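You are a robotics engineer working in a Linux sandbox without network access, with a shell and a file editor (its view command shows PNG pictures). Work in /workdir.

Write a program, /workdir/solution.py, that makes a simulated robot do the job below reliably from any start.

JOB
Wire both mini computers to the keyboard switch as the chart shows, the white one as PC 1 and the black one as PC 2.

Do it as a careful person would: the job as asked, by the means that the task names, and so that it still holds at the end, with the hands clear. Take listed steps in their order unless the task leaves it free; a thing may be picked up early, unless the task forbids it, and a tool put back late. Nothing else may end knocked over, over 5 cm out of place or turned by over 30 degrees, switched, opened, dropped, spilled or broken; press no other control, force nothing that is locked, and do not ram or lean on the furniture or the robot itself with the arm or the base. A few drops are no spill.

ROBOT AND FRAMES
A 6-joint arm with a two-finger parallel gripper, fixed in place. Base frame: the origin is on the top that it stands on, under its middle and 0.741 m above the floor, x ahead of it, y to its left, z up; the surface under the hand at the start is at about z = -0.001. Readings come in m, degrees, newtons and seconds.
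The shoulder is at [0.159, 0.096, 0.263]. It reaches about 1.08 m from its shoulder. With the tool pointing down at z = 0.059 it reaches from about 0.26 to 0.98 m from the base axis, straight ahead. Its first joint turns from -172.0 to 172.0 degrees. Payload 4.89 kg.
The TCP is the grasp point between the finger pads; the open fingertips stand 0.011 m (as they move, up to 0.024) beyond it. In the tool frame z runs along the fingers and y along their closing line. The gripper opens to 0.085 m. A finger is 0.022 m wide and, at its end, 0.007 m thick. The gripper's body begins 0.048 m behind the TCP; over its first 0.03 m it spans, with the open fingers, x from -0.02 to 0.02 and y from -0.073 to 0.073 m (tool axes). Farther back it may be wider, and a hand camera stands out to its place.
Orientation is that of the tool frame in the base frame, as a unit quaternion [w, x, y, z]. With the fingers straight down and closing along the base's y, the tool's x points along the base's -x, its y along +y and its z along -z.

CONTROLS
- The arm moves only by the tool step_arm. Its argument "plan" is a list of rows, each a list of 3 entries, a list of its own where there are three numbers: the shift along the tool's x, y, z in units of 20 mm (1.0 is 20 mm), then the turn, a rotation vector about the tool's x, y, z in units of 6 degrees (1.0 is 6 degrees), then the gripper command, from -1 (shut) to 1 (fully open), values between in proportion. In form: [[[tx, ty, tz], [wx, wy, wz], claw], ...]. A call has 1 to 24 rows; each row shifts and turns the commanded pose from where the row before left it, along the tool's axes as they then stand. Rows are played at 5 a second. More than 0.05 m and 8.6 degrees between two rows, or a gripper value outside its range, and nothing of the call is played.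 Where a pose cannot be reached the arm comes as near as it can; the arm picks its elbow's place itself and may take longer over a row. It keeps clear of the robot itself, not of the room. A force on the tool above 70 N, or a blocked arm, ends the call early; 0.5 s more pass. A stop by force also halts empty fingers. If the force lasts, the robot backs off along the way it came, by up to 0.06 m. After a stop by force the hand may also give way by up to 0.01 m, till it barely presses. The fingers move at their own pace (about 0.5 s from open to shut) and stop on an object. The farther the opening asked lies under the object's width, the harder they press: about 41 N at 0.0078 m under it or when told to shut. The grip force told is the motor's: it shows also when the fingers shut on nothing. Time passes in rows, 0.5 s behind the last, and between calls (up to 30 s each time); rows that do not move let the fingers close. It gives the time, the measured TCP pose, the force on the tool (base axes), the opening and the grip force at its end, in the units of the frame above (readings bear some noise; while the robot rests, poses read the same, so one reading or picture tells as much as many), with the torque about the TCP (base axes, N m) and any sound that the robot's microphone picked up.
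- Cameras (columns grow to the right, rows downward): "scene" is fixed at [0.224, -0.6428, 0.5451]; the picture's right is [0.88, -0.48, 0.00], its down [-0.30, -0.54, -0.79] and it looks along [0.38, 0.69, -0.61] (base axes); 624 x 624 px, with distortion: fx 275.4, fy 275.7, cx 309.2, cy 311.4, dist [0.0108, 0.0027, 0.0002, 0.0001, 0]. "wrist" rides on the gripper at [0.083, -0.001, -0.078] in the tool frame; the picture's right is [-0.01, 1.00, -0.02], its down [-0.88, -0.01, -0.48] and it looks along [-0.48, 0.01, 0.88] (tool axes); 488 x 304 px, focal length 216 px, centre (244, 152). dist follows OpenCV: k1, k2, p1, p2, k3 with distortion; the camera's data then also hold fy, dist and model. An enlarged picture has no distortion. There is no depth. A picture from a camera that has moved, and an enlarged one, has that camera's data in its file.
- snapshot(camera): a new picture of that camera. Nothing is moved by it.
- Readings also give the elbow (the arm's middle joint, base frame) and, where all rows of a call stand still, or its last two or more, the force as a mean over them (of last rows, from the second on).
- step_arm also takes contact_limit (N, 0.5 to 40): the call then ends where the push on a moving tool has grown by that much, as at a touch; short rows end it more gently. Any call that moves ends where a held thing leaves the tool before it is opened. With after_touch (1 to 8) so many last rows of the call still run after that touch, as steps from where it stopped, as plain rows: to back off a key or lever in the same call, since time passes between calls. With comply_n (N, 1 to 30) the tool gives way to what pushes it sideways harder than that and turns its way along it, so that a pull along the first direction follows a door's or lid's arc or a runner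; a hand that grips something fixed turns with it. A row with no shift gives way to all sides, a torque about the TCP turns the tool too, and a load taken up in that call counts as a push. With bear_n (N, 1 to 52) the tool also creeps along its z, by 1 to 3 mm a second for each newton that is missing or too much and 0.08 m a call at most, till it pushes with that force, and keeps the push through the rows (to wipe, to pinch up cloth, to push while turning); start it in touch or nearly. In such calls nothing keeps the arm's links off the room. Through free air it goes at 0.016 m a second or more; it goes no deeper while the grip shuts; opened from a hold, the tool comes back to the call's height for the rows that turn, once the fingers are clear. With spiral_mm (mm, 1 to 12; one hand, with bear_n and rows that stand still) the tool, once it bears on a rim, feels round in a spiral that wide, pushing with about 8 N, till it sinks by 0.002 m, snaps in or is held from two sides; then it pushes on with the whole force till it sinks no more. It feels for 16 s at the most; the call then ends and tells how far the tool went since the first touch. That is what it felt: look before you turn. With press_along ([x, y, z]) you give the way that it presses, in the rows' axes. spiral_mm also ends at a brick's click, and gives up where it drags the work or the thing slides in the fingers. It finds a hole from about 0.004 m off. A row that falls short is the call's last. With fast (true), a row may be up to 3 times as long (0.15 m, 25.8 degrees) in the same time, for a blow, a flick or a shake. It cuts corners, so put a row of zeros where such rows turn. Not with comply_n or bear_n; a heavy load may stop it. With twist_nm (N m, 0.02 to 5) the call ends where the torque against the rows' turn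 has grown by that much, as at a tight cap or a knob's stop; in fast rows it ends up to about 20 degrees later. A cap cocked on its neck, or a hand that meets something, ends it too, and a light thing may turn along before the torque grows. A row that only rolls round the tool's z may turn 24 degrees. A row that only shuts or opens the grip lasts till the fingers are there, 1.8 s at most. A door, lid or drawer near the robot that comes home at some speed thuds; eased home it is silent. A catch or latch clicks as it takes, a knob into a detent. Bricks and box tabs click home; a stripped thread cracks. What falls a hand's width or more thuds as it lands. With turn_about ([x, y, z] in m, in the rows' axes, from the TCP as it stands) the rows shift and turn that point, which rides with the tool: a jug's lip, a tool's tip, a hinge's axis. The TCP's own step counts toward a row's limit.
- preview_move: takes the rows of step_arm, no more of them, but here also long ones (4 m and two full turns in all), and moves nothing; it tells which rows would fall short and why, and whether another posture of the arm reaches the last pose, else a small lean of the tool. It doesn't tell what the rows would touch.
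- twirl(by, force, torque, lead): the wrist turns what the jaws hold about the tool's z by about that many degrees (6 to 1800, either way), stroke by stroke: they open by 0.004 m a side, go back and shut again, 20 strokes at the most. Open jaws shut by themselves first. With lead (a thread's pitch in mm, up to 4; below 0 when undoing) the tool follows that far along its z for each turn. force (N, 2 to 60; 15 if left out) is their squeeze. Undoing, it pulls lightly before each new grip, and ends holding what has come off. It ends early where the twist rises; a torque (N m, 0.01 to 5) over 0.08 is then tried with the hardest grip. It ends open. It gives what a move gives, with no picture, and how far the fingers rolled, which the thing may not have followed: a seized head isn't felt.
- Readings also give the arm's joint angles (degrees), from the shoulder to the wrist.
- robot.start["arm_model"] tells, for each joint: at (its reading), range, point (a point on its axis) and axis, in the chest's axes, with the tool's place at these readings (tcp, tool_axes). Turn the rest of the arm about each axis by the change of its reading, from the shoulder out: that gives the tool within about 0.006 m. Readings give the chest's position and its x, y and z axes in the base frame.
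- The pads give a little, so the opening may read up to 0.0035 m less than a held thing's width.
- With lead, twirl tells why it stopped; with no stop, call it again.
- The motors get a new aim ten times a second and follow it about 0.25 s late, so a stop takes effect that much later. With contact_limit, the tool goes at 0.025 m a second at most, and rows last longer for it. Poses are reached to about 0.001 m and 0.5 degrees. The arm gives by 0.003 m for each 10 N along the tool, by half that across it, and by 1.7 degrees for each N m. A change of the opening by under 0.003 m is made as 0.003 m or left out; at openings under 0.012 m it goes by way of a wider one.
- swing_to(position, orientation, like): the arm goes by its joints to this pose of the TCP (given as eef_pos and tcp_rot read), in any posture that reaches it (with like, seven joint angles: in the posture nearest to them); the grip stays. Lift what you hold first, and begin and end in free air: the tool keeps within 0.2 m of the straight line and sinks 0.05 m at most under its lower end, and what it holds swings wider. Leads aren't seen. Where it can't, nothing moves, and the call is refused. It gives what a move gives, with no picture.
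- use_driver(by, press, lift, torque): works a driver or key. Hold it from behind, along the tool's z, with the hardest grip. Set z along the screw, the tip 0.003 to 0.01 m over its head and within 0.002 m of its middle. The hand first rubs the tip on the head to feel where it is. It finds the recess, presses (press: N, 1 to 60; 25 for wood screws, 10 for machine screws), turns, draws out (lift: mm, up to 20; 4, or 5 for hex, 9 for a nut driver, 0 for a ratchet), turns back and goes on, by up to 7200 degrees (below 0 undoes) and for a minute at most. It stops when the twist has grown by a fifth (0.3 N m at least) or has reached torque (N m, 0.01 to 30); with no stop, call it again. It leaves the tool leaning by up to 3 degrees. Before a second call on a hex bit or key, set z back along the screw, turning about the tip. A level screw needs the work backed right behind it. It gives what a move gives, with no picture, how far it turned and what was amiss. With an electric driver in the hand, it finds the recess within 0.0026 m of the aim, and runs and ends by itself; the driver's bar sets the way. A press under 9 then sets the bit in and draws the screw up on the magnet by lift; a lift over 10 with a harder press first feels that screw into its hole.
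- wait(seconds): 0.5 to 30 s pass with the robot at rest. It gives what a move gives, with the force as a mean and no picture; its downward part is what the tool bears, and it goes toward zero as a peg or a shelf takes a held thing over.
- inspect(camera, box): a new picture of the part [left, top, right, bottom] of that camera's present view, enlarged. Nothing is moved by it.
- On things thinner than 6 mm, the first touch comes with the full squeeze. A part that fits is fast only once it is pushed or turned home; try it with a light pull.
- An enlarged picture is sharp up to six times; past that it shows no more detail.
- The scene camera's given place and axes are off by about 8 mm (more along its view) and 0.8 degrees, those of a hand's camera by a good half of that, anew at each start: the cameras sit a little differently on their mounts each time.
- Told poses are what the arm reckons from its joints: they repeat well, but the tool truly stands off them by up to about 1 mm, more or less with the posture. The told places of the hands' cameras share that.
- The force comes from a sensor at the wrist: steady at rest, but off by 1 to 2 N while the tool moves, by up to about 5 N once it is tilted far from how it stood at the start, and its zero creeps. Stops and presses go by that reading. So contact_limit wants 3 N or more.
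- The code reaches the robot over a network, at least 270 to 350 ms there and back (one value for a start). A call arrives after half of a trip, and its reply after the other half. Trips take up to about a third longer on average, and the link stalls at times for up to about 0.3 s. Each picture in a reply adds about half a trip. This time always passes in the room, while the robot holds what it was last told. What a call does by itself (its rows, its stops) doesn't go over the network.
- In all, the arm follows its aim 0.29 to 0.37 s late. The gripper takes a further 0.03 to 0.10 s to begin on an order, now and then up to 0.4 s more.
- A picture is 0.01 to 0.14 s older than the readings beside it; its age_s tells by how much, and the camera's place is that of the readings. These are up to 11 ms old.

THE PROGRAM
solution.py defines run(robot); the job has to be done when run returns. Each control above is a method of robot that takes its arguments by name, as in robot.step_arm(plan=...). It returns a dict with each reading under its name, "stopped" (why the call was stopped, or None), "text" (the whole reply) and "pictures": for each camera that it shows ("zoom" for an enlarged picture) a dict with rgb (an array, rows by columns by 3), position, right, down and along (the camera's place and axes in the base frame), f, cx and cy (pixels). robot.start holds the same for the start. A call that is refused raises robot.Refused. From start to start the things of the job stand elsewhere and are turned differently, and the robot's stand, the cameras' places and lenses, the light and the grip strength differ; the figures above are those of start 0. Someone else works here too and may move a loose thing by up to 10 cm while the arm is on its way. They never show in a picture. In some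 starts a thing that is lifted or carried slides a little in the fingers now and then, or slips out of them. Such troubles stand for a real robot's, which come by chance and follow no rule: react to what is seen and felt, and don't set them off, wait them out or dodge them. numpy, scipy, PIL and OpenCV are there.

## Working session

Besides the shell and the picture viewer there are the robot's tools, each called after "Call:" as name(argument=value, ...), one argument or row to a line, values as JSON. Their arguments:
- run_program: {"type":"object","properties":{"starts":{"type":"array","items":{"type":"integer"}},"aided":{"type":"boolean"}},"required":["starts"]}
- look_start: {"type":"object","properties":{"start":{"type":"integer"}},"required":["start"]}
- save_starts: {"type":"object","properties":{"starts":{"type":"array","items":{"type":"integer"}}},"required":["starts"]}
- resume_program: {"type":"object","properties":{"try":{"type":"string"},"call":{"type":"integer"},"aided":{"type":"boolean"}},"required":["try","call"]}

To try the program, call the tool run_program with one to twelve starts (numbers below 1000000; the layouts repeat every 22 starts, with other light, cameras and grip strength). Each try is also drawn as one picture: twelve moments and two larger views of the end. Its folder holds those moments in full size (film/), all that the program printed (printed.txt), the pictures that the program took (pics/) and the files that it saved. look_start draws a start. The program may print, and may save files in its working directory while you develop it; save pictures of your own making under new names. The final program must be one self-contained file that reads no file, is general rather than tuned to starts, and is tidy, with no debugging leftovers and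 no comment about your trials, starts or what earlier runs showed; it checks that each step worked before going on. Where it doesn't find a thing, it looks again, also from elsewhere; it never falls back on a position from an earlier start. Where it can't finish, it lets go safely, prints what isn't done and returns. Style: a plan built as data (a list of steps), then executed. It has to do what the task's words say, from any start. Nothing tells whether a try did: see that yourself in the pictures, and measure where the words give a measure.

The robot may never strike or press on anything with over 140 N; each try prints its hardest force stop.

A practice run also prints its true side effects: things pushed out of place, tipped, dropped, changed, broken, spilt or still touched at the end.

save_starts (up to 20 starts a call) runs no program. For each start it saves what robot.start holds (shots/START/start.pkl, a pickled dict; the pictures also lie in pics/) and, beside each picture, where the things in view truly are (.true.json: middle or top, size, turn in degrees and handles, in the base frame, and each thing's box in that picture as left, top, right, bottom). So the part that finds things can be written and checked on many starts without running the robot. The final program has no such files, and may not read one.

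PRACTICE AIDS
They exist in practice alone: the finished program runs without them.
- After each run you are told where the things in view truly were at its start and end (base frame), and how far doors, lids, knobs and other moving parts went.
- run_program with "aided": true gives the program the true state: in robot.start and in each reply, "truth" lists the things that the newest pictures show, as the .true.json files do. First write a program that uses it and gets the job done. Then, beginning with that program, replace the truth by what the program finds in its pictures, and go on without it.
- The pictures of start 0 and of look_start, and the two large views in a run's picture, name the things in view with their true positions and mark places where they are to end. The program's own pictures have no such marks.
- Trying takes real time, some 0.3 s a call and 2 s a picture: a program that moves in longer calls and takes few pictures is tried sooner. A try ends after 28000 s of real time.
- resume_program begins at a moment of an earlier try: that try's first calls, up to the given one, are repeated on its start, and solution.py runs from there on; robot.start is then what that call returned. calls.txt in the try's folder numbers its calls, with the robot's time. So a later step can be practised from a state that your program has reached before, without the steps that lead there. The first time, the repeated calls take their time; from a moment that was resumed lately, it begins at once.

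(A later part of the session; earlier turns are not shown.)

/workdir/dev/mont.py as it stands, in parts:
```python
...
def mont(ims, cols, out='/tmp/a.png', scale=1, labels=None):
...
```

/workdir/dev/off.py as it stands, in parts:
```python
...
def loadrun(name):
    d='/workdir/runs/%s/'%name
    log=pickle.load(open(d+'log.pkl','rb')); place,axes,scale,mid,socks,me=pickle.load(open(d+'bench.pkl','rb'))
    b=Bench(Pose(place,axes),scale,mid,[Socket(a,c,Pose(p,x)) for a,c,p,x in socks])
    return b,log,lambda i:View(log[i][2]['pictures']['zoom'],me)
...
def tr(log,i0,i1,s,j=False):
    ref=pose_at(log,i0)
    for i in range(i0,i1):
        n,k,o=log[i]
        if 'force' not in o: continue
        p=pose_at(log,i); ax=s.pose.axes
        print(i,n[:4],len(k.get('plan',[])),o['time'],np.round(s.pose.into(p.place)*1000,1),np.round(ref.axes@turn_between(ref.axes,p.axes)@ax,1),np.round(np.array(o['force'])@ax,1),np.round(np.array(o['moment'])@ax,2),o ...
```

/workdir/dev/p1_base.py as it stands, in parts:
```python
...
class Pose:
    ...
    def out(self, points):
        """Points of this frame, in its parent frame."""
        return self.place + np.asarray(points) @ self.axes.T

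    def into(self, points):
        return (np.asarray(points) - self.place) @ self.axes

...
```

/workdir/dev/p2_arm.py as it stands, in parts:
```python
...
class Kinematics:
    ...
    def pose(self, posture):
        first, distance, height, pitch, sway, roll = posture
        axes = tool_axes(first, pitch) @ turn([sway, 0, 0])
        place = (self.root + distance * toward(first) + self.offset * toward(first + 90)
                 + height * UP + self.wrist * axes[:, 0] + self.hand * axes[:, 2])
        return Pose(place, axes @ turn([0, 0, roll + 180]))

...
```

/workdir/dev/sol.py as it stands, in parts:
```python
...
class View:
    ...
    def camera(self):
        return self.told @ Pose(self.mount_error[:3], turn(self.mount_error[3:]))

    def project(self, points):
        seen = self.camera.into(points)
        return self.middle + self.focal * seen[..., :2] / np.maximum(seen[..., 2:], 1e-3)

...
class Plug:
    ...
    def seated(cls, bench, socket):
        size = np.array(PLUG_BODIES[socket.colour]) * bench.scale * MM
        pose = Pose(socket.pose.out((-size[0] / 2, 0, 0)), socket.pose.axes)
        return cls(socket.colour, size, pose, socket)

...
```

```bash
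cd /workdir/dev; cat mont.py; cat shim.py | sed -n 1,200p; cat p5_leads.py
```

```text
import sys, numpy as np
from PIL import Image, ImageDraw
def mont(ims, cols, out='/tmp/a.png', scale=1, labels=None):
    ims=[Image.open(i).convert('RGB') if isinstance(i,str) else Image.fromarray(np.clip(i,0,255).astype(np.uint8)).convert('RGB') for i in ims]
    ims=[i.resize((int(i.width*scale),int(i.height*scale)),Image.LANCZOS) for i in ims]
    w=max(i.width for i in ims);h=max(i.height for i in ims)
    W=Image.new('RGB',(w*cols,h*((len(ims)+cols-1)//cols)))
    for k,i in enumerate(ims):
        if labels: ImageDraw.Draw(i).text((2,2),str(labels[k]),fill=(255,255,0))
        W.paste(i,((k%cols)*w,(k//cols)*h))
    W.save(out)
if __name__=='__main__':
    mont(sys.argv[3:],int(sys.argv[1]),scale=float(sys.argv[2]))

# ---- development only
import pickle, time, traceback
class Spy:
    def __init__(s, robot):
        s._r=robot; s.start=robot.start; s.Refused=robot.Refused; s.log=[('start',{},robot.start)]; s.truth=robot.start.get('truth'); s.time=0
    def __getattr__(s, name):
        f=getattr(s._r,name)
        def call(**kw):
            if s.time>LIMIT: raise SystemError('dev time limit')
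            o=f(**kw); s.log.append((name,kw,o)); s.time=o.get('time',s.time)
            if o.get('truth'): s.truth=o['truth']
            if o.get('stopped') and 'contact_limit' not in kw: log('stopped:',o['stopped'][:90],o.get('force'))
            if o.get('heard') and o['heard']!='snap': log('heard:',o['heard'])
            return o
        return call
LIMIT=2000
np.set_printoptions(suppress=True,linewidth=200)
def log(*a): print('[%d %.0f]'%(len(SPY.log)-1,SPY.time),*a,file=OUT,flush=True)
def dev_truth(pose):
    ts=[t for t in SPY.log[-1][2].get('truth') or [] if 'plug' in t['name']]
    if not ts: return ''
    t=min(ts,key=lambda t:np.linalg.norm(t['centre']-pose.place))
    return 'T%s y%.0f t%s'%(np.round(pose.into(t['centre'])*1000,1),wrap(t.get('yaw',0)+90-pose.heading),t.get('tilt'))
def dev_bench(b,c):
    log('bench',np.round(b.frame.place,4),round(b.frame.heading,2),round(b.scale,4),np.round(c.mount_error*[1e3,1e3,1e3,1,1,1],2))
    pickle.dump((b.frame.place,b.frame.axes,b.scale,b.middles,[(s.device,s.colour,s.pose.place,s.pose.axes) for s in b.sockets],c.mount_error),open('bench.pkl','wb'))
def dev_survey(w,plugs):
    m=w.overview; im=np.ascontiguousarray(np.dstack([m.solid['blue']+m.faint['blue'],m.solid['blue'],m.solid['red']+m.faint['red']])*127).astype(np.uint8)
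    for p in plugs:
        if p.cord is not None and len(plugs)==4: cv2.polylines(im,[np.int32(m.frame.into(p.cord)[:,:2]/m.pitch)],False,(0,255,0))
    cv2.imwrite('map%03d.png'%(len(SPY.log)-1),im[::-1])
    log('survey',' '.join(('S' if p.socket else '%.2f'%p.score)+'E'*int(p.on_edge)+('(%.0f/%.0f)'%p.costs if len(plugs)==4 else '') for p in plugs))
def dev_close(w,plug,seen,tilted,share,m):
    cv2.imwrite("close%03d.png"%(len(SPY.log)-1),np.uint8(np.dstack([m.taken,m.high,m.hanging])*255)[::-1])
    if m.covers(plug): log("covered")
    log('close',np.round(w.bench.frame.into(plug.pose.place)[:2],3),round(wrap(plug.pose.heading-w.bench.inward)),'%.2f %.2f'%(seen.score,share),'dz %.1f'%((tilted.place-plug.pose.place)[2]*1000),np.round(turn_between(plug.pose.axes,tilted.axes),1),dev_truth(plug.pose))
def dev_hand(h,view,plug,pose,share):
    log('hand %.2f %.2f'%(plug.pose.into(pose.place)[0]*1000,share),dev_truth(plug.pose))
def dev_end(w):
    w.layout.survey()
    log('END',len(w.layout.home))
_run=run
def run(robot):
    global SPY,OUT
    OUT=open('out.txt','w')
    SPY=Spy(robot); t=time.time(); c=time.process_time()
    try: _run(SPY)
    except SystemError: print('dev limit')
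    except Exception: traceback.print_exc(file=__import__('sys').stdout)
    pickle.dump(SPY.log,open('log.pkl','wb')); print('real %.0f cpu %.0f'%(time.time()-t,time.process_time()-c))
# ------------------------------------------------------------------- leads
# A plug's frame lies in the middle of its body, with x toward its metal tongue.

PLUG_BODIES = {"red": (30, 21, 12), "blue": (28, 17, 10)}
PLUG_ROUNDING = 0.0014
TONGUE = 0.0085
SLEEVE = 0.01
CORD_LENGTH = 0.4
CORD_STEP = 0.008
FINGER_GAPS = (0.006, 0.004, 0.0025)


@dataclass(eq=False)
class Plug:
    colour: str
    size: np.ndarray
    pose: Pose
    socket: Socket = None
    mate: object = None
    cord: np.ndarray = None

    @classmethod
    def seated(cls, bench, socket):
        size = np.array(PLUG_BODIES[socket.colour]) * bench.scale * MM
        pose = Pose(socket.pose.out((-size[0] / 2, 0, 0)), socket.pose.axes)
        return cls(socket.colour, size, pose, socket)

    @property
    def tail(self):
        return self.pose.out((-self.size[0] / 2 - SLEEVE, 0, 0))

    @property
    def on_edge(self):
        return self.size[2] > self.size[1]

    def surroundings(self, margin):
        half = (self.size / 2 + margin) * (1, 1, 0)
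        return self.pose.out(box_corners(-half, half))


def loop_between(first, second):
    """The rough course of a slack cord between two plugs."""
    part = np.linspace(0, 1, 32)[:, None]
    guides = (first.tail, first.pose.out((-0.24, 0, 0)), second.pose.out((-0.2, 0, 0)), second.tail)
    return sum(special.comb(3, i) * part ** i * (1 - part) ** (3 - i) * guide
               for i, guide in enumerate(guides))


def lead_tint(view, bench, colour):
    """The view's tint without the cases, whose glossy fronts mirror the plugs."""
    tint = view.tint(colour)
    for case in bench.cases():
        corners = view.project(bench.frame.out(box_corners(*case)))
        cv2.fillConvexPoly(tint, cv2.convexHull(np.int32(np.clip(corners, -2e4, 2e4))), 0)
    return tint


def strips(back, front, near, far):
    """Points on two level strips that mirror each other about the x axis."""
    along, across = (np.linspace(a, b, int(abs(b - a) / (2 * MM)) + 2)
                     for a, b in ((back, front), (near, far)))
    return np.array(list(itertools.product(along, np.append(across, -across), [0.0])))


def plug_pattern(size):
    """Weighted groups of points: where a plug shows its colour and where it does not."""
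    end, side = size[:2] / 2
    return ((strips(-end + MM, end - MM, MM, side - MM), 1.0),
            (strips(-end - 14 * MM, -end - 2 * MM, 0, MM), 0.4),
            (strips(-end, end, side + 2 * MM, side + 3 * MM), -0.6),
            (strips(end + 2 * MM, end + 6 * MM, MM, side / 2), -0.5),
            (strips(-end - 12 * MM, -end - 4 * MM, 6 * MM, 7 * MM), -0.3))


class TableMap:
    """The leads, laid flat from pictures taken at one viewpoint.  Its layers show each colour
    (solid, faint), all that is in a finger's way (taken) and what stands above a cord (high)."""

    def __init__(self, bench, views, area, pitch):
        self.bench, self.pitch, self.eye = bench, pitch, views[0].camera.place
        low, high = np.array(area)
        right, inward, _ = bench.frame.axes.T
        middle = bench.frame.out((low + high) / 2)
        self.grid = plane_grid(middle, right, inward, *(high - low)[:2], pitch)
        self.frame = Pose(self.grid[0, 0], bench.frame.axes)
        self.solid, self.faint = {}, {}
        for colour in PLUG_BODIES:
            tints = [view.sample(lead_tint(view, bench, colour), self.grid) for view in views]
            layer = cv2.GaussianBlur(np.max(tints, axis=0), (0, 0), 0.6)
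            layer /= max(self.blurred(layer, 0.009).max(), 0.2)
            self.solid[colour] = np.clip((layer - 0.25) / 0.4, 0, 1)
            self.faint[colour] = np.clip((layer - 0.12) / 0.25, 0, 1)
        self.taken = np.float32(np.max(list(self.solid.values()), axis=0) > 0.3)
        disc = cv2.getStructuringElement(cv2.MORPH_ELLIPSE, (round(0.011 / pitch),) * 2)
        self.high = cv2.morphologyEx(self.taken, cv2.MORPH_OPEN, disc)
        self.hanging = np.zeros_like(self.taken)

    def blurred(self, layer, width):
        return cv2.blur(layer, (round(width / self.pitch) | 1,) * 2)

    def read(self, layer, points):
        cells = np.moveaxis(self.frame.into(points)[..., 1::-1], -1, 0) / self.pitch
        return ndimage.map_coordinates(layer, cells, order=1)

    def cells(self, points):
        return np.int32(np.round(self.frame.into(points)[:, :2] / self.pitch))

    def mark_tongues(self, plugs):
        for plug, layer in itertools.product(plugs, (self.taken, self.high)):
            end = plug.size[0] / 2
            tongue = plug.pose.out(strips(end, end + TONGUE, 0, 0.007))
            cv2.fillConvexPoly(layer, cv2.convexHull(self.cells(tongue)), 1)

    def mark_hanging(self, other):
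        """What lies elsewhere in the map from another viewpoint is not on the table."""
        moved = self.taken * (1 - cv2.dilate(other.taken, np.ones((3, 3))))
        self.hanging = cv2.morphologyEx(moved, cv2.MORPH_OPEN, np.ones((2, 2)))
        self.high = np.maximum(self.high, self.hanging)

    def shows(self, plug):
        top = plug.pose.out(strips(-0.012, 0, 0, 0.005))
        return self.read(self.solid[plug.colour], self.flattened(top)).mean() > 0.5

    def other_colour_at(self, points, colour):
        return any(self.read(layer, points).max() > 0.5
                   for other, layer in self.solid.items() if other != colour)

    def covers(self, plug):
        """Whether a cord runs over a plug, so that it would come between the fingers."""
        end, side = plug.size[:2] / 2
        ahead = plug.pose.out(strips(end + 0.003, end + 0.006, 0, side + 0.001))
        return (self.other_colour_at(plug.pose.out(strips(-end, end, 0, side - 0.001)), plug.colour)
                or self.read(self.hanging, ahead).max() > 0.9)

    def openings(self, frame, width, layer=None):
        """The openings, widest first, at which the fingers fit beside a thing."""
        layer = self.taken if layer is None else layer
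        grounds = {width + 2 * gap: strips(-0.012, 0.012, width / 2 + 0.003,
                                           width / 2 + gap + FINGER_THICKNESS + MM) for gap in FINGER_GAPS}
        return [opening for opening, ground in grounds.items()
                if self.read(layer, frame.out(ground)).max() < 0.9]

    def cord_openings(self, frame, colour):
        crossed = self.other_colour_at(frame.out(strips(-0.012, 0.012, 0, 0.007)), colour)
        return [] if crossed else self.openings(frame, 0.008)

    def centred_on_cord(self, frame, colour):
        line = strips(-0.012, 0.012, 0, 0.001)
        frames = [frame @ Pose((0, shift * MM, 0)) for shift in sorted(range(-8, 9), key=abs)]
        return max(frames, key=lambda frame: self.read(self.solid[colour], frame.out(line)).mean().round(1))

    def room_for(self, plug):
        """A layer of distances to the leads, but for the plug and the cord that moves with it."""
        taken = self.taken.copy()
        for points, width in ((plug.surroundings(0), 0.02), (plug.cord[:12], 0.009)):
            cv2.polylines(taken, [self.cells(points)], False, 0, round(width / self.pitch))
        return ndimage.distance_transform_edt(taken == 0) * self.pitch

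    def flattened(self, points):
        """Where points above the table appear in the map."""
        rays = points - self.eye
        return self.eye + rays * (self.frame.place[2] - self.eye[2]) / rays[..., 2:]

    def loose_plugs(self, colour, seated):
        """The plugs that lie on the table, flat or on edge, the plainest first."""
        layer = self.solid[colour]
        places = self.grid[self.blurred(layer, 0.01) > 0.5]
        for plug in seated:
            if plug.colour == colour:
                places = places[np.linalg.norm(places - self.flattened(plug.pose.place), axis=1) > 0.02]
        flat = np.array(PLUG_BODIES[colour]) * self.bench.scale * MM
        choices, scores = [], []
        for size, doubt in ((flat, 0), (flat[[0, 2, 1]], 0.15)):
            pattern = plug_pattern(size)
            for axes in map(level_axes, range(0, 360, 8)):
                choices.append((size, axes))
                scores.append(sum(weight * self.read(layer, places[:, None] + points @ axes.T).mean(1)
                                  for points, weight in pattern) - doubt)
        scores, plugs = np.array(scores), []
        while scores.size and scores.max() > 0.75:
            choice, index = np.unravel_index(scores.argmax(), scores.shape)
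            size, axes = choices[choice]
            pose = Pose(np.append(places[index, :2], self.bench.table + size[2] / 2), axes)
            plugs.append(Plug(colour, size, pose))
            plugs[-1].score = scores.max()  #DEV
            reach = size / 2 + (0.012, 0.005, 1)
            scores[:, box_distance(pose.into(places), -reach, reach) < 0] = 0
        return plugs

    def trace(self, plug, others):
        """Follows the cord from a plug; gives the cost and path of reaching each other plug."""
        bends = np.radians([-28, -15, -6, 0, 6, 15, 28])
        paths = self.flattened(plug.tail)[None, None]
        angles, costs = np.radians([plug.pose.heading + 180]), np.zeros(1)
        arrivals = {other: (np.inf, None) for other in others}
        for length in np.arange(CORD_STEP, 1.25 * CORD_LENGTH, CORD_STEP):
            parents = np.repeat(np.arange(len(costs)), len(bends))
            angles = (angles[:, None] + bends).ravel()
            ways = np.column_stack([np.cos(angles), np.sin(angles), np.zeros(len(angles))])
            places = paths[parents, -1] + ways * CORD_STEP
            costs = (costs[:, None] + 2 * bends ** 2).ravel() + 1
            costs -= self.read(self.faint[plug.colour], places)
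            order = np.argsort(costs)
            cells = np.round(np.column_stack([places[:, :2] / 0.004, angles / 0.3]))[order]
            kept = order[np.sort(np.unique(cells, axis=0, return_index=True)[1])[:400]]
            paths = np.concatenate([paths[parents[kept]], places[kept, None]], axis=1)
            angles, costs, ways = angles[kept], costs[kept], ways[kept]
            for other in others:
                misses = np.linalg.norm(paths[:, -1] - self.flattened(other.tail), axis=1)
                totals = (costs + misses / 0.005 + 3 * (1 - ways @ other.pose.axes[:, 0])
                          + ((length - CORD_LENGTH) / 0.03) ** 2)
                if totals.min() < arrivals[other][0]:
                    arrivals[other] = totals.min(), paths[totals.argmin()]
        return arrivals

    def pair_up(self, plugs, may_pair):
        """Tells each of the four plugs of a colour its mate and the course of its cord."""
        ways = {plug: self.trace(plug, set(plugs) - {plug}) for plug in plugs}
        pairings = [list(zip(order, order[::-1])) for order in itertools.permutations(plugs)]
        pairings = [pairs for pairs in pairings if all(may_pair(*pair) for pair in pairs)]
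        for plug, mate in min(pairings, key=lambda pairs: sum(ways[a][b][0] for a, b in pairs)):
            plug.mate, plug.cord = mate, ways[plug][mate][1]
            plug.costs = (ways[plug][mate][0], min(w[0] for o, w in ways[plug].items() if o is not mate))  #DEV


def find_outline(view, tint, pose, corners, reach):
    """Points on a box that make its outline in a view.  With each: the outward step in pixels
    per metre, and the pixel near it at which the tint ends (NaN where it does not)."""
    pixels = view.project(pose.out(corners))
    per_metre = view.focal / np.linalg.norm(pose.place - view.camera.place)
    hull = cv2.convexHull(np.float32(pixels), returnPoints=False).ravel()
    points, normals = [], []
    for first, second in zip(hull, np.roll(hull, -1)):
        across, down = pixels[second] - pixels[first]
        count = int(np.hypot(across, down) / per_metre / (0.5 * MM))
        points += list(np.linspace(corners[first], corners[second], count))
        normals += [(down, -across)] * count
    points, normals = np.array(points), unit(np.array(normals)) * per_metre
    steps = PLUG_ROUNDING + np.arange(-reach - 0.6, reach + 0.6, 0.1) * MM
    lines = view.project(pose.out(points))[:, None] + steps[:, None] * normals[:, None]
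    profiles = ndimage.map_coordinates(tint, lines.T[::-1], order=1, mode="nearest").T
    falls = profiles[:, :-8] + profiles[:, 2:-6] - profiles[:, 6:-2] - profiles[:, 8:]
    edges = lines[np.arange(len(lines)), falls.argmax(1) + 4]
    edges[falls.max(1) < max(0.4 * np.median(profiles.max(1)), 0.06)] = np.nan
    return points, normals, edges


def beside_sleeve(points):
    return (points[:, 0] <= points[:, 0].min()) & (np.abs(points[:, 1]) > 4 * MM)


def but_the_front(points):
    return points[:, 0] < points[:, 0].max()


def fit_plug(views, plug, freedom, part=None):
    """Fits a plug's outline, or a part of it, by the chosen ones of x, y, z, roll, pitch and yaw.

    Returns the pose and the share of the outline that lies on an edge of the plug's colour."""
    tints = [cv2.GaussianBlur(view.tint(plug.colour), (0, 0), 1.0) for view in views]
    corners = box_corners(PLUG_ROUNDING - plug.size / 2, plug.size / 2 - PLUG_ROUNDING)
    pose = plug.pose

    def moved(values):
        change = values @ np.eye(6)[list(freedom)]
        return pose @ Pose(change[:3] * MM, turn(change[3:]))

    def misses(values):
        parts = []
        for view, (points, normals, edges) in zip(views, outlines):
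            offsets = np.sum((edges - view.project(moved(values).out(points))) * normals, axis=1)
            offsets /= np.sum(normals ** 2, axis=1)
            parts.append(offsets[part(points)] if part else offsets)
        return (np.concatenate(parts) - PLUG_ROUNDING) / MM

    for reach in (7, 4, 2, 1.2):
        outlines = [find_outline(*pair, pose, corners, reach) for pair in zip(views, tints)]
        fit = optimize.least_squares(lambda values: np.append(np.nan_to_num(misses(values)), 0.05 * values),
                                     np.zeros(len(freedom)), loss="cauchy", f_scale=reach / 6)
        share = np.mean(np.abs(misses(fit.x)) < 0.8)
        pose = moved(fit.x)
    return pose, share
```

```bash
cd /workdir/dev; cat > q.py <<'E'
from off import *
import re
ims=[];lab=[]
for run,idx in (('016_start7',(109,227,572)),('016_start4',(301,110,640,218))):
    b,log,V=loadrun(run)
    for i in idx:
        v=V(i); ts=[t for t in log[i][2]['truth'] if 'plug' in t['name']]
        line=[l for l in open('/workdir/runs/%s/out.txt'%run) if l.startswith('[%d '%i) and 'close' in l][0]
        xy=[float(x) for x in re.search(r'close \[(.*?)\]',line).group(1).split()]
        P=b.frame.out((*xy,0.006)); t=min(ts,key=lambda t:np.linalg.norm(t['centre']-P)); print(run,i,t)
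        j=max(k for k in range(i) if log[k][0]=='inspect')
        for k in (i,j):
            v=V(k); c=v.project(np.array([P]))[0].astype(int); r=int(v.focal/np.linalg.norm(P-v.camera.place)*0.03)
            im=np.pad(v.rgb,((r,r),(r,r),(0,0)))[c[1]:c[1]+2*r,c[0]:c[0]+2*r]
            ims.append(cv2.resize(im,(300,300),interpolation=cv2.INTER_CUBIC)); lab.append('%s %d'%(run[-1],k))
mont(ims,4,labels=lab)
E
python3 q.py
```

```text
016_start7 109 {'name': 'red video plug', 'centre': [0.156, 0.576, 0.002], 'size': [0.02, 0.012, 0.047], 'yaw': 93.0, 'tilt': 90, 'foot_top_z': [-0.004, 0.008]}
016_start7 227 {'name': 'red video plug', 'centre': [0.264, 0.219, 0.002], 'size': [0.02, 0.012, 0.047], 'yaw': 163.0, 'tilt': 90, 'foot_top_z': [-0.004, 0.008]}
016_start7 572 {'name': 'red video plug', 'centre': [0.204, 0.298, 0.002], 'size': [0.02, 0.012, 0.047], 'yaw': 50.0, 'tilt': 90, 'foot_top_z': [-0.004, 0.008]}
016_start4 301 {'name': 'red video plug', 'centre': [0.528, -0.116, 0.005], 'size': [0.02, 0.011, 0.046], 'yaw': -31.0, 'tilt': 90, 'foot_top_z': [0.0, 0.011]}
016_start4 110 {'name': 'red video plug', 'centre': [0.298, -0.227, 0.005], 'size': [0.02, 0.011, 0.046], 'yaw': 41.0, 'tilt': 90, 'foot_top_z': [0.0, 0.011]}
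016_start4 640 {'name': 'red video plug', 'centre': [0.561, -0.051, 0.005], 'size': [0.02, 0.011, 0.046], 'yaw': 32.0, 'tilt': 90, 'foot_top_z': [0.0, 0.011]}
016_start4 218 {'name': 'red video plug', 'centre': [0.381, -0.14, 0.007], 'size': [0.02, 0.011, 0.046], 'yaw': -40.0, 'tilt': 85, 'foot_top_z': [-0.001, 0.014]}
```

View /tmp/a.png

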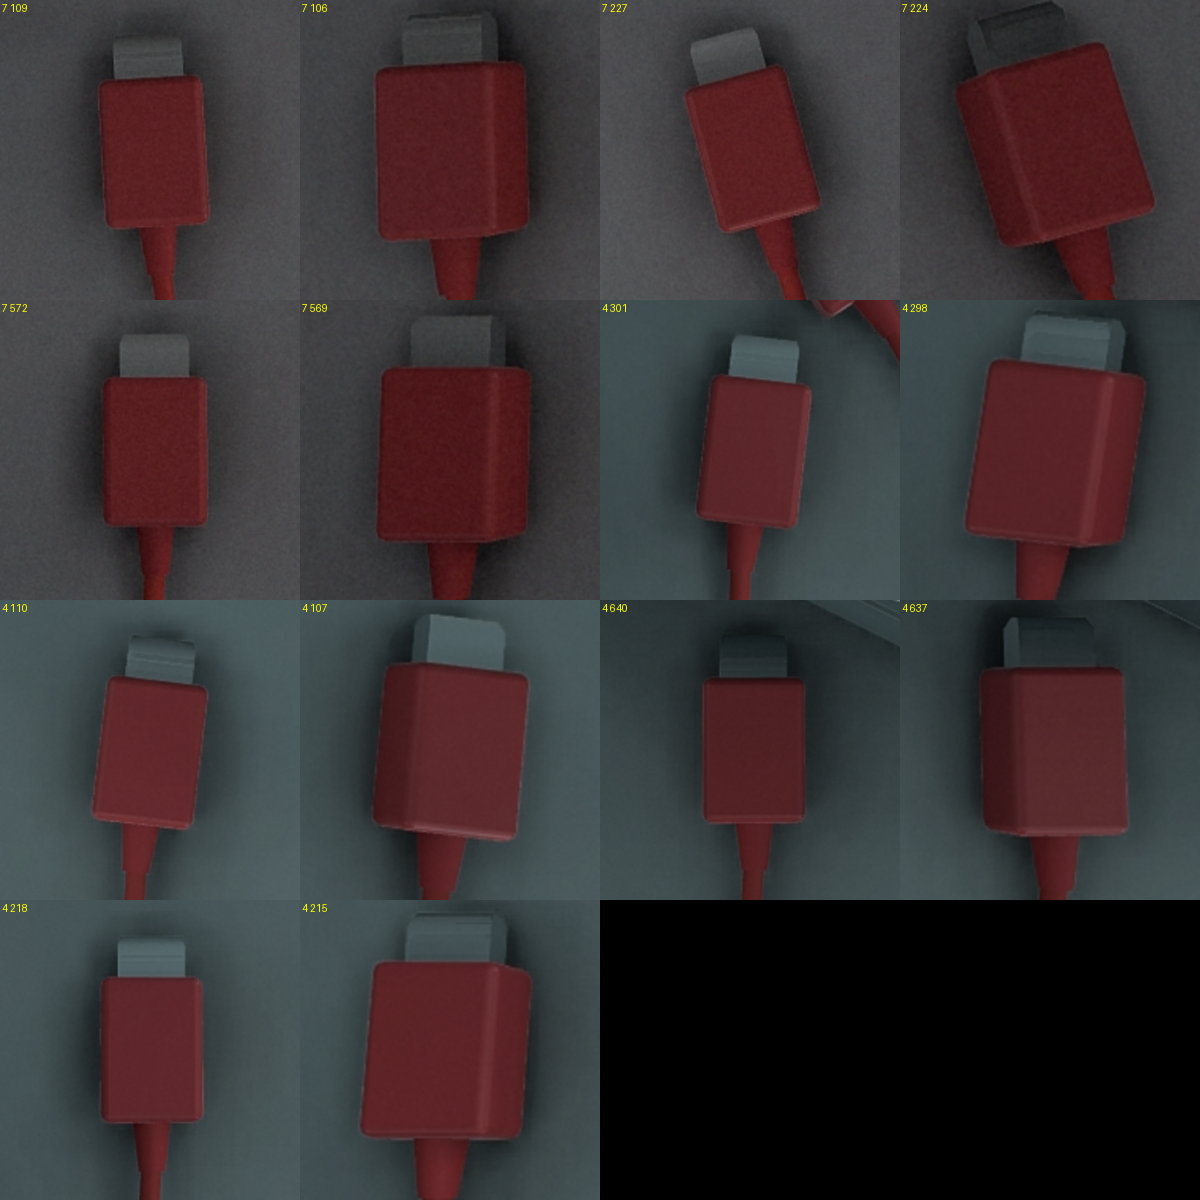

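```bash
cd /workdir/runs; for r in 016_start7 016_start4 016_start9; do echo $r; awk '/== connect/{v=($0~/video/)} v&&/push|== connect|grip/' $r/out.txt | head -34 | cut -c1-170; done
```

```text
016_start7
[103 161] == connect the video socket of PC 2
[115 188] grip rise 0.0 F0.1 open 20.4 (20.3) 94N
[127 210] push 7.9/4,1,0 6.5/10,-1,-1 6.1/14,1,-2 6.0/16,2,-2
[132 218] push 6.5/10,1,-1 6.1/14,1,-1 6.1/16,2,-1
[136 226] push 6.4/11,-0,1 5.9/14,1,0
[140 232] push 6.5/10,1,0 6.0/15,1,-1
[144 239] push 6.5/11,1,-2 6.1/15,3,0
[161 271] == connect the video socket of PC 2
[173 298] grip rise 0.1 F0.2 open 20.4 (20.3) 93N
[185 320] push 7.6/3,0,-1 6.0/10,-0,-2 5.6/14,1,-2 5.1/16,2,-2
[190 328] push 5.8/13,-0,-2 5.8/14,-0,-2 5.4/15,1,-2
[195 337] push 5.8/11,1,-2 5.7/14,2,0 5.0/16,1,0
[200 345] push 5.2/9,-0,-1 5.1/14,2,-1 5.0/18,1,-2
[204 352] push 5.6/12,1,-2 5.4/15,-1,-3
[221 384] == connect the video socket of the white computer
[233 411] grip rise 0.2 F0.5 open 20.4 (20.3) 94N
[246 436] push 7.8/3,-0,-3 6.4/11,2,-1 5.9/12,2,-3 5.8/13,0,-3 5.7/16,2,-3
[251 445] push 6.1/9,0,-1 5.6/13,-0,-2 5.5/17,2,-3
[256 453] push 6.1/10,0,2 5.9/14,-0,1 5.8/14,-0,0
[261 462] push 5.9/9,1,-2 5.8/11,1,-2 5.7/14,1,-3
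[267 473] push 6.2/8,0,-1 5.5/12,2,-2 5.4/13,0,-3 5.4/16,2,0
[323 581] == connect the video socket of PC 2
[335 607] grip rise 0.0 F0.2 open 20.4 (20.3) 93N
[347 628] push 7.7/4,0,1 6.2/10,-1,-1 5.8/13,1,-2 5.5/16,2,-2
[351 635] push 6.2/12,0,-2 6.1/14,1,-2
[356 644] push 6.4/9,0,1 6.0/13,2,1 5.4/17,1,-0
[360 650] push 5.8/11,2,-0 5.4/15,2,1
[364 657] push 5.8/11,0,2 5.5/16,3,1
[381 689] == connect the video socket of the white computer
[393 714] grip rise 0.1 F-0.6 open 20.4 (20.3) 94N
[406 739] push 7.8/3,1,-1 6.1/10,1,-2 6.1/11,2,-2 5.8/14,1,-3 5.5/16,3,-0
[412 749] push 6.6/9,0,-1 5.7/12,1,-2 5.7/14,1,-3 5.7/16,3,0
[417 758] push 6.6/8,0,2 5.7/14,0,2 5.6/15,0,1
[422 767] push 6.7/8,-1,-1 5.7/13,2,-2 5.6/15,1,0
016_start4
[104 173] == connect the video socket of the white computer
[116 201] grip rise -0.1 F0.5 open 20.0 (19.9) 83N
[131 232] push 7.4/3,0,1 6.0/8,-1,-1 4.7/11,-1,-1 4.4/13,-1,-2 4.0/14,-0,1 -0.5/11,1,1* -0.6/16,0,-3*
[143 254] == connect the video socket of PC 1
[155 280] grip rise -0.4 F-0.9 open 19.6 (19.9) 83N
[212 396] == connect the video socket of PC 1
[224 423] grip rise -0.4 F-0.3 open 19.6 (19.9) 83N
[236 446] push 7.5/3,1,-0 5.5/10,1,-1 5.5/12,-1,-2 5.2/14,-1,-3
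[244 461] push 5.5/10,0,-1 4.5/12,-0,-2 4.1/14,0,-2 -0.5/12,1,-2* -0.5/11,1,1* -0.8/18,1,-3*
[295 559] == connect the video socket of PC 2
[307 586] grip rise -0.3 F-0.3 open 20.0 (19.9) 83N
[319 608] push 7.9/3,0,-3 6.3/9,-1,-2 5.9/14,-0,-3 5.7/17,0,-4
[323 615] push 6.2/10,-1,-2 5.7/15,-0,-3
[327 622] push 6.2/11,-0,1 5.8/15,0,1
[332 631] push 6.0/12,-0,-2 5.9/13,-0,0 5.7/16,1,-0
[336 638] push 6.2/11,-1,-2 5.8/15,-0,1
[353 672] == connect the video socket of PC 2
[365 698] grip rise -0.4 F0.4 open 20.0 (19.9) 83N
[376 718] push 8.1/4,1,-2 6.5/11,2,-1 6.1/15,0,-2
[384 732] push 8.1/4,1,3 6.5/10,-0,2 6.1/14,0,1 5.8/17,1,1
[388 739] push 6.2/12,1,2 5.9/15,0,1
[392 746] push 6.3/12,-1,2 5.9/15,0,4
[396 753] push 6.4/12,1,2 6.1/16,-0,1
[400 760] push 6.5/10,-1,3 6.0/14,-0,2
[417 794] == connect the video socket of PC 2
[429 819] grip rise -0.3 F0.1 open 20.0 (19.9) 83N
[440 839] push 7.8/4,1,-1 6.3/11,-1,-2 5.9/14,-1,-2
[447 852] push 4.5/8,1,-1 4.2/12,-0,-2 2.2/20,1,-0 1.6/22,1,-1 1.5/24,-1,-3
[466 885] == connect the video socket of PC 2
[478 911] grip rise -0.5 F0.7 open 20.0 (19.9) 83N
[489 930] push 7.8/4,-0,-1 6.4/12,-1,-2 6.0/14,-1,-2
[493 938] push 6.2/12,-2,-2 5.8/15,-1,-2
[497 944] push 6.2/12,-1,1 5.9/15,-1,1
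[501 951] push 6.2/13,-2,-2 5.9/16,-1,-2
016_start9
[65 88] == connect the video socket of PC 2
[77 116] grip rise -0.2 F0.1 open 20.1 (20.0) 68N
[90 139] push 7.1/3,-0,-0 5.3/7,-0,-1 4.0/10,1,-1 -0.1/12,-0,-1* -0.2/15,-1,-2*
[216 385] == connect the video socket of the black computer
[228 410] grip rise -0.4 F-0.9 open 20.1 (20.0) 67N
[241 435] push 7.2/3,1,-1 6.1/9,1,-1 4.5/10,2,-1 1.8/11,1,-2 0.0/14,2,-2*
[253 455] == connect the video socket of PC 1
[271 489] == connect the video socket of PC 1
[308 566] grip rise -0.3 F-1.0 open 20.1 (20.0) 68N
[320 591] push 7.9/3,0,-2 6.4/11,0,-2 5.1/10,1,-1 5.0/15,-0,-2
[324 598] push 5.0/7,-1,-2 4.9/14,-1,-3
[331 610] push 5.3/7,-0,1 5.1/14,0,1 2.4/12,1,1 2.0/21,1,-3 1.9/25,1,-2
[349 646] push 5.5/0,0,-0 2.5/3,-0,-1 1.9/11,1,-2 1.5/22,2,-1 1.1/32,3,-2 -0.8/39,3,-6*
```

```bash
cd /workdir/dev; cat > q.py <<'E'
from off import *
b,log,V=loadrun('016_start4')
tr(log,436,453,b.sockets[4])
for i in range(433,458):
    if log[i][2].get('truth'):
        print(i,log[i][0],[ (np.round(Plug.seated(b,b.sockets[4]).pose.into(t['centre'])*1000,1),t['tilt']) for t in log[i][2]['truth'] if 'video plug' in t['name']])
b3,log3,V3=loadrun('016_start3')
tr(log3,83,96,b3.sockets[0])
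mont([V(i).rgb for i in range(430,458) if log[i][0]=='inspect'],2)
E
python3 q.py; grep -m3 grip ../runs/016_start3/out.txt;  grep -m3 push ../runs/016_start3/out.txt; for r in ../runs/01[56]_start*; do echo $r $(grep -m1 grip $r/out.txt| awk '{print $NF}'); done
```

```text
436 step 1 830.9 [-28.4  -0.5  20.2] [0. 0. 0.] [-0.4  0.6 -0.3] [-0.02 -0.07 -0.02] 0.02 
437 wait 0 832.3 [-28.4  -0.4  20.2] [0. 0. 0.] [-0.3  0.6 -0.4] [-0.03 -0.05 -0.01] 0.02 
438 step 7 834.7 [-25.8   0.3  20.4] [0.1 0.2 0. ] [-4.8  1.6 -1.7] [-0.    0.06  0.01] 0.02 
439 step 6 837.0 [-24.4  -0.   20.5] [ 0.   0.7 -0.1] [-11.9  -0.2  -2.5] [ 0.02  0.22 -0.01] 0.02 
440 step 5 839.0 [-24.   -0.1  20.6] [-0.   0.9 -0.1] [-14.3  -0.2  -2.9] [ 0.05  0.31 -0.01] 0.02 
441 step 2 840.4 [-25.1  -0.1  20.4] [0.  0.2 0. ] [-2.6  0.5 -0.4] [0.03 0.12 0.01] 0.0196 
442 step 1 841.7 [-25.6   0.1  19.6] [-0.3 -2.9 -0. ] [-0.7 -0.  -0.1] [ 0.07 -0.07  0.01] 0.0196 
443 step 7 844.1 [-23.6  -0.   19.9] [ 0.2 -2.6  0.1] [-9.1  1.6 -1.1] [-0.01  0.14  0.02] 0.0196 
444 step 5 846.1 [-23.3   0.   20. ] [ 0.1 -2.4  0.1] [-12.4   0.1  -2.3] [-0.07  0.23 -0.05] 0.0196 
445 step 7 848.6 [-21.3  -0.4  19.9] [ 0.1 -2.   0.1] [-20.9   1.9  -0.8] [0.09 0.41 0.05] 0.0196 
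446 step 5 850.6 [-20.7  -0.4  20. ] [ 0.2 -1.8  0.1] [-22.8   1.9  -1.8] [0.13 0.49 0.05] 0.0196 
447 step 4 852.5 [-20.6  -0.3  20.1] [ 0.  -1.7 -0.1] [-25.   -0.4  -3. ] [ 0.04  0.55 -0.02] 0.0196 
448 step 3 854.1 [-21.3  -0.4  19.5] [ 0.  -3.1 -0.1] [-1.6 -1.6  1. ] [-0.06  0.03 -0.08] 0.0196 
449 step 1 855.9 [-21.    0.5  19.3] [ 0.  -3.1 -0.1] [-0.   0.9  0.9] [-0.07  0.03 -0.01] 0.0284 
450 step 4 857.8 [-24.8   0.6  48.7] [ 0.  -3.1 -0.1] [1.  0.6 0.2] [-0.01  0.12 -0.03] 0.0284 
451 step 7 864.1 [-24.7   0.6 181.5] [ 0.  -3.1 -0.1] [-0.4  0.  -0.5] [ 0.07 -0.09 -0.01] 0.0284 
452 step 3 865.8 [-88.3   1.8 129.8] [  0.2 -13.2   0.1] [0.6 0.4 0. ] [0.05 0.08 0.  ] 0.0284 
433 wait [(array([  0.9, 287.5,  -1. ]), 91), (array([ -0.9, 103.8,  -1. ]), 93), (array([-71.3,   0.2,  20. ]), 90), (array([-30.6, -36.9, -33. ]), 90)]
434 inspect [(array([  0.9, 287.5,  -1. ]), 91), (array([ -0.9, 103.8,  -1. ]), 93), (array([-71.3,   0.2,  20. ]), 90), (array([-30.6, -36.9, -33. ]), 90)]
435 step_arm [(array([  0.9, 287.5,  -1. ]), 91), (array([ -0.9, 103.8,  -1. ]), 93), (array([-17. ,  -0.1,   1. ]), 90), (array([-27.8, -38.2, -33. ]), 90)]
436 step_arm [(array([  0.9, 287.5,  -1. ]), 91), (array([ -0.9, 103.8,  -1. ]), 93), (array([-11.1,  -0.7,  -0. ]), 90), (array([-26.8, -38.3, -33. ]), 90)]
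437 wait [(array([  0.9, 287.5,  -1. ]), 91), (array([ -0.9, 103.8,  -1. ]), 93), (array([-11.1,  -0.7,  -0. ]), 90), (array([-26.8, -38.3, -33. ]), 90)]
438 step_arm [(array([  0.9, 287.5,  -1. ]), 91), (array([ -0.9, 103.8,  -1. ]), 93), (array([-8.,  0., -0.]), 90), (array([-26.7, -37.3, -33. ]), 90)]
439 step_arm [(array([  0.9, 287.5,  -1. ]), 91), (array([ -0.9, 103.8,  -1. ]), 93), (array([-7. , -0.1, -0. ]), 89), (array([-25.7, -37.4, -33. ]), 90)]
440 step_arm [(array([  0.9, 287.5,  -1. ]), 91), (array([ -0.9, 103.8,  -1. ]), 93), (array([-7. , -0.1, -0. ]), 89), (array([-25.7, -37.4, -33. ]), 90)]
441 step_arm [(array([  0.9, 287.5,  -1. ]), 91), (array([ -0.9, 103.8,  -1. ]), 93), (array([-8.,  0., -0.]), 90), (array([-25.7, -37.4, -33. ]), 90)]
442 step_arm [(array([  0.9, 287.5,  -1. ]), 91), (array([ -0.9, 103.8,  -1. ]), 93), (array([-9. ,  0.1, -1. ]), 93), (array([-25.7, -37.4, -33. ]), 90)]
443 step_arm [(array([  0.9, 287.5,  -1. ]), 91), (array([ -0.9, 103.8,  -1. ]), 93), (array([-8.,  0., -1.]), 93), (array([-25.7, -37.4, -33. ]), 90)]
444 step_arm [(array([  0.9, 287.5,  -1. ]), 91), (array([ -0.9, 103.8,  -1. ]), 93), (array([-7. , -0.1, -1. ]), 92), (array([-25.7, -37.4, -33. ]), 90)]
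445 step_arm [(array([  0.9, 287.5,  -1. ]), 91), (array([ -0.9, 103.8,  -1. ]), 93), (array([-5. , -0.3, -1. ]), 92), (array([-25.7, -37.4, -33. ]), 90)]
446 step_arm [(array([  0.9, 287.5,  -1. ]), 91), (array([ -0.9, 103.8,  -1. ]), 93), (array([-5. , -0.3, -1. ]), 92), (array([-25.7, -37.4, -33. ]), 90)]
447 step_arm [(array([  0.9, 287.5,  -1. ]), 91), (array([ -0.9, 103.8,  -1. ]), 93), (array([-5. , -0.3, -1. ]), 92), (array([-25.7, -37.4, -33. ]), 90)]
448 step_arm [(array([  0.9, 287.5,  -1. ]), 91), (array([ -0.9, 103.8,  -1. ]), 93), (array([-5. , -0.3, -2. ]), 93), (array([-25.7, -37.4, -33. ]), 90)]
449 step_arm [(array([  0.9, 287.5,  -1. ]), 91), (array([ -0.9, 103.8,  -1. ]), 93), (array([-82.3,  21.3, -33. ]), 90), (array([-25.7, -37.4, -33. ]), 90)]
450 step_arm [(array([  0.9, 287.5,  -1. ]), 91), (array([ -0.9, 103.8,  -1. ]), 93), (array([-82.3,  21.3, -33. ]), 90), (array([-25.7, -37.4, -33. ]), 90)]
451 step_arm [(array([  0.9, 287.5,  -1. ]), 91), (array([ -0.9, 103.8,  -1. ]), 93), (array([-82.3,  21.3, -33. ]), 90), (array([-25.7, -37.4, -33. ]), 90)]
452 step_arm [(array([  0.9, 287.5,  -1. ]), 91), (array([ -0.9, 103.8,  -1. ]), 93), (array([-82.3,  21.3, -33. ]), 90), (array([-25.7, -37.4, -33. ]), 90)]
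453 wait [(array([  0.9, 287.5,  -1. ]), 91), (array([ -0.9, 103.8,  -1. ]), 93), (array([-82.3,  21.3, -33. ]), 90), (array([-25.7, -37.4, -33. ]), 90)]
454 inspect [(array([  0.9, 287.5,  -1. ]), 91), (array([ -0.9, 103.8,  -1. ]), 93), (array([-82.3,  21.3, -33. ]), 90), (array([-25.7, -37.4, -33. ]), 90)]
455 step_arm [(array([  0.9, 287.5,  -1. ]), 91), (array([ -0.9, 103.8,  -1. ]), 93), (array([-82.3,  21.3, -33. ]), 90), (array([-25.7, -37.4, -33. ]), 90)]
456 wait [(array([  0.9, 287.5,  -1. ]), 91), (array([ -0.9, 103.8,  -1. ]), 93), (array([-82.3,  21.3, -33. ]), 90), (array([-25.7, -37.4, -33. ]), 90)]
457 inspect [(array([  0.9, 287.5,  -1. ]), 91), (array([ -0.9, 103.8,  -1. ]), 93), (array([-82.3,  21.3, -33. ]), 90), (array([-25.7, -37.4, -33. ]), 90)]
83 step 9 132.0 [-39.5  -0.5  21.3] [0. 0. 0.] [0.7 1.1 0.4] [-0.09  0.15 -0.07] 0.0195 
84 step 1 133.3 [-34.6  -0.   21.2] [0. 0. 0.] [ 1.5  0.7 -0.3] [-0.06  0.2  -0.06] 0.0195 
85 wait 0 134.6 [-34.6   0.1  21.2] [0. 0. 0.] [ 1.4  0.5 -0.3] [-0.03  0.19 -0.05] 0.0195 
86 step 7 137.1 [-31.5  -0.4  20.8] [-0.   0.4  0.1] [-2.2  1.5 -0.4] [-0.02  0.25 -0.04] 0.0195 
87 step 7 139.8 [-29.6  -0.1  21.5] [-0.   0.6  0.1] [ -3.6  -1.8 -11.8] [ 0.02  0.69 -0.06] 0.0195 
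88 step 6 142.0 [-28.3   0.1  20.3] [-0.   0.9  0.1] [-12.7   4.   12.8] [0.   0.11 0.04] 0.0195 
89 step 7 144.5 [-26.7  -0.3  21.3] [-0.   1.3  0.2] [-16.3   2.7   2.9] [-0.03  0.57  0.01] 0.0195 
90 step 5 146.5 [-25.8  -0.3  21. ] [-0.   1.3  0.1] [-18.1   1.2 -11.8] [0.02 0.76 0.03] 0.0195 
91 step 4 148.4 [-24.7  -0.1  21.3] [-0.1  1.4 -0. ] [-19.5   3.1  -0.7] [-0.02  0.67  0.01] 0.0195 
92 step 4 150.3 [-23.9  -0.   21.1] [-0.3  1.3 -0.2] [-16.1  -2.  -15.9] [-0.14  0.9  -0.17] 0.0195 
93 step 5 152.4 [-22.7  -0.1  21.7] [-0.3  1.3 -0.2] [-21.    1.5   5.7] [-0.03  0.53 -0.03] 0.0195 
94 step 4 154.3 [-22.1   0.1  22.6] [-0.3  1.4 -0.2] [-19.8   1.1  -1.4] [ 0.01  0.65 -0.05] 0.0195 
95 step 4 156.2 [-22.1   0.1  22.6] [-0.3  1.4 -0.2] [-21.2   1.9   2.9] [-0.01  0.58 -0.02] 0.0195 
[77 121] grip rise -0.1 F1.7 open 19.5 (19.6) 68N
[139 247] grip rise 0.2 F-0.1 open 15.9 (15.8) 69N
[96 158] push 7.3/4,1,-0 5.4/7,0,-1 4.1/12,1,0 2.5/17,2,-2 1.6/21,4,-1 0.5/21,4,-1 -0.3/20,1,-1 -1.5/21,2,1 -2.1/22,1,1 -2.1/23,1,3 -2.4/25,2,3
[114 197] push 5.6/0,0,-0 2.0/-0,-0,-0 1.1/6,1,-1 0.7/16,2,-1 0.3/25,2,0 -1.8/32,4,-3*
[151 274] push 6.4/0,-1,2 3.8/6,1,-0 1.4/12,2,-3 -1.1/17,-0,-7*
../runs/015_start0 40N
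../runs/015_start1 90N
../runs/015_start2 36N
../runs/015_start8 58N
../runs/016_start1 90N
../runs/016_start3 68N
../runs/016_start4 82N
../runs/016_start5 88N
../runs/016_start6 32N
../runs/016_start7 94N
../runs/016_start8 59N
../runs/016_start9 68N
```

View /tmp/a.png

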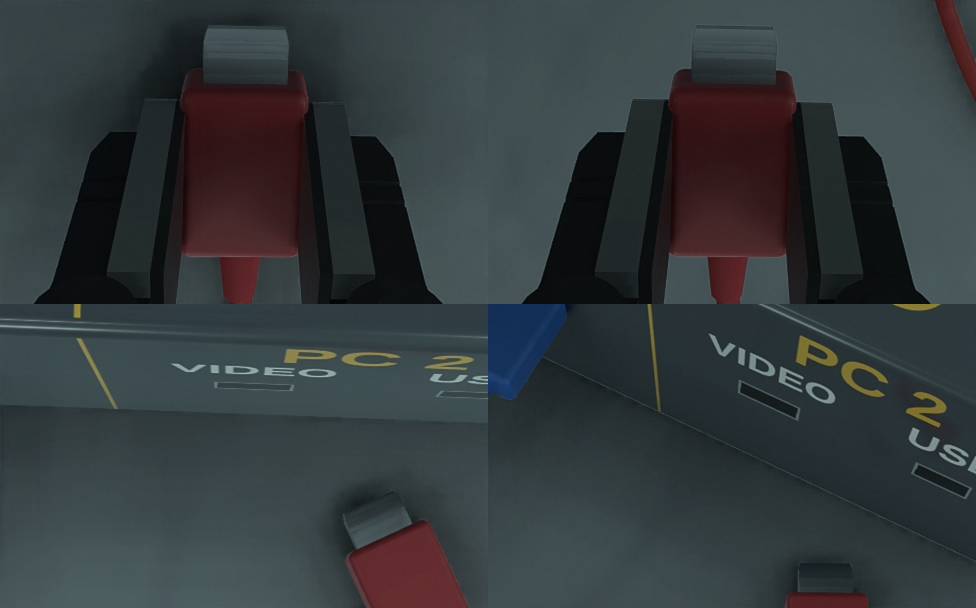

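```bash
cd /workdir/dev; cp ../solution.py /tmp/keep_solution.py; cat > q.py <<'E'
from off import *
for run,i0,i1,s in (('016_start7',119,127,4),('016_start4',311,319,4),('016_start3',82,87,0),('016_start9',312,319,2)):
    b,log,V=loadrun(run); print(run,repr(b.sockets[s].pose.place),b.sockets[s].pose.heading)
    tr(log,i0,i1,b.sockets[s])
E
python3 q.py; cat e9.py | head -50
```

```text
016_start7 array([0.078 , 0.5119, 0.0347]) -177.8356161536124
119 wait 0 195.9 [-89.3   0.   41.1] [0. 0. 0.] [-0.5  0.8 -0.4] [-0.12 -0.06 -0.01] 0.0204 
121 step 9 199.1 [-34.4   0.4  20.6] [0. 0. 0.] [-0.8  0.3 -0.3] [-0.07 -0.1   0.  ] 0.0204 
122 step 1 200.2 [-28.8  -0.3  20.3] [0.  0.1 0. ] [-0.5  0.9 -0.5] [-0.16 -0.04  0.  ] 0.0204 
123 wait 0 201.5 [-29.1  -0.3  20.2] [0. 0. 0.] [-0.8  0.9 -0.4] [-0.16 -0.07  0.  ] 0.0204 
124 step 7 203.9 [-26.7  -0.5  20.7] [0.1 0.4 0.1] [-3.9  2.2 -0.3] [-0.13 -0.03  0.03] 0.0204 
125 step 7 206.2 [-25.3  -0.4  21. ] [-0.1  0.9 -0. ] [-10.5   0.3  -1.4] [-0.19  0.12 -0.02] 0.0204 
126 step 5 208.1 [-24.9  -0.4  21.2] [ 0.  1. -0.] [-14.4   1.7  -2.3] [-0.21  0.23  0.01] 0.0204 
016_start4 array([ 0.5209, -0.0229,  0.038 ]) 95.54727782143122
311 wait 0 593.0 [-88.5  -0.7  40.1] [0. 0. 0.] [-0.1  0.5 -0.4] [-0.02 -0.01  0.  ] 0.02 
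313 step 9 596.3 [-34.6  -0.2  20.1] [0. 0. 0.] [-0.2  0.4  0. ] [-0.02 -0.02 -0.02] 0.02 
314 step 1 597.5 [-29.4  -0.1  20.2] [0. 0. 0.] [-0.3  0.7  0.2] [-0.04 -0.02 -0.02] 0.02 
315 wait 0 598.8 [-29.5  -0.1  20.2] [0. 0. 0.] [-0.3  0.5  0.2] [-0.02 -0.03 -0.01] 0.02 
316 step 7 601.2 [-26.7  -0.1  20.3] [0.  0.2 0. ] [-3.   0.8 -2.2] [-0.06  0.14 -0.02] 0.02 
317 step 7 603.7 [-25.1  -0.4  20.5] [-0.   0.6 -0.1] [-9.4 -0.7 -2.3] [ 0.04  0.28 -0.03] 0.02 
318 step 5 605.8 [-24.7  -0.5  20.6] [-0.   0.9 -0.1] [-14.5   0.3  -3.2] [0.02 0.4  0.  ] 0.02 
016_start3 array([0.0736, 0.233 , 0.0298]) -178.6322281612533
83 step 9 132.0 [-39.5  -0.5  21.3] [0. 0. 0.] [0.7 1.1 0.4] [-0.09  0.15 -0.07] 0.0195 
84 step 1 133.3 [-34.6  -0.   21.2] [0. 0. 0.] [ 1.5  0.7 -0.3] [-0.06  0.2  -0.06] 0.0195 
85 wait 0 134.6 [-34.6   0.1  21.2] [0. 0. 0.] [ 1.4  0.5 -0.3] [-0.03  0.19 -0.05] 0.0195 
86 step 7 137.1 [-31.5  -0.4  20.8] [-0.   0.4  0.1] [-2.2  1.5 -0.4] [-0.02  0.25 -0.04] 0.0195 
016_start9 array([0.0734, 0.4482, 0.0305]) -178.08110751277965
312 wait 0 576.6 [-88.6  -0.1  40.5] [0. 0. 0.] [ 0.2  0.3 -1.3] [-0.02  0.01  0.  ] 0.0201 
314 step 9 579.8 [-34.    0.1  20.6] [ 0.6 -0.2 -0.1] [-0.3  0.5 -1.8] [-0.05 -0.07  0.01] 0.0201 
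315 step 1 580.9 [-29.7  -0.5  20.4] [ 0.6 -0.2 -0.1] [-0.4 -0.2 -1.3] [ 0.04 -0.08  0.02] 0.0201 
316 wait 0 582.2 [-29.8  -0.5  20.4] [ 0.6 -0.2 -0.1] [-0.2  0.  -1.2] [ 0.01 -0.04  0.02] 0.0201 
317 step 7 584.5 [-26.6   0.3  20.2] [ 0.1  0.5 -0.1] [-3.5  0.3 -3.9] [-0.01  0.04  0.02] 0.0201 
318 step 7 586.8 [-25.2   0.1  20.2] [ 0.3  0.8 -0.3] [-11.4   0.2  -3. ] [0.   0.14 0.03] 0.0201 
def run(robot):
    arm=Arm(robot); camera=HandCamera(robot,arm)
    if robot.start['joint angles'][0]>80:
      for first in range(10,125,15):
        line=''
        for height,pitch in ((0.3,0),(0.45,10)):
            lo,hi=0.12,0.55
            for _ in range(7):
                d=(lo+hi)/2; P=arm.model.pose([first,d,height,pitch,0,60]); t=robot.preview_move(plan=arm.rows([arm.model.pose([84,0.6,height,pitch,0,60]),arm.model.pose([first,0.6,height,pitch,0,60]),P]))['text']
                if 'every' in t: hi=d
                else: lo=d
            line+=' %.3f:%.0f'%(hi,arm.clearance(arm.model.pose([first,hi,height,pitch,0,60]))*1000)
        log(first,line)
    bench=find_switch(robot,arm,camera)
    sv=BenchSurvey(arm,camera,bench); sv.run(); dev_bench(bench,camera)
    for k in range(3):
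        log(round(bench.scale,4),np.round(camera.mount_error*[1e3,1e3,1e3,1,1,1],2),'\n',np.round((bench.frame.into(sv.points())-sv.NOMINAL*bench.scale*MM).T[:,6:]*1000,2))
        if k==1: del sv.title_views[4:6]
        sv.solve()
```

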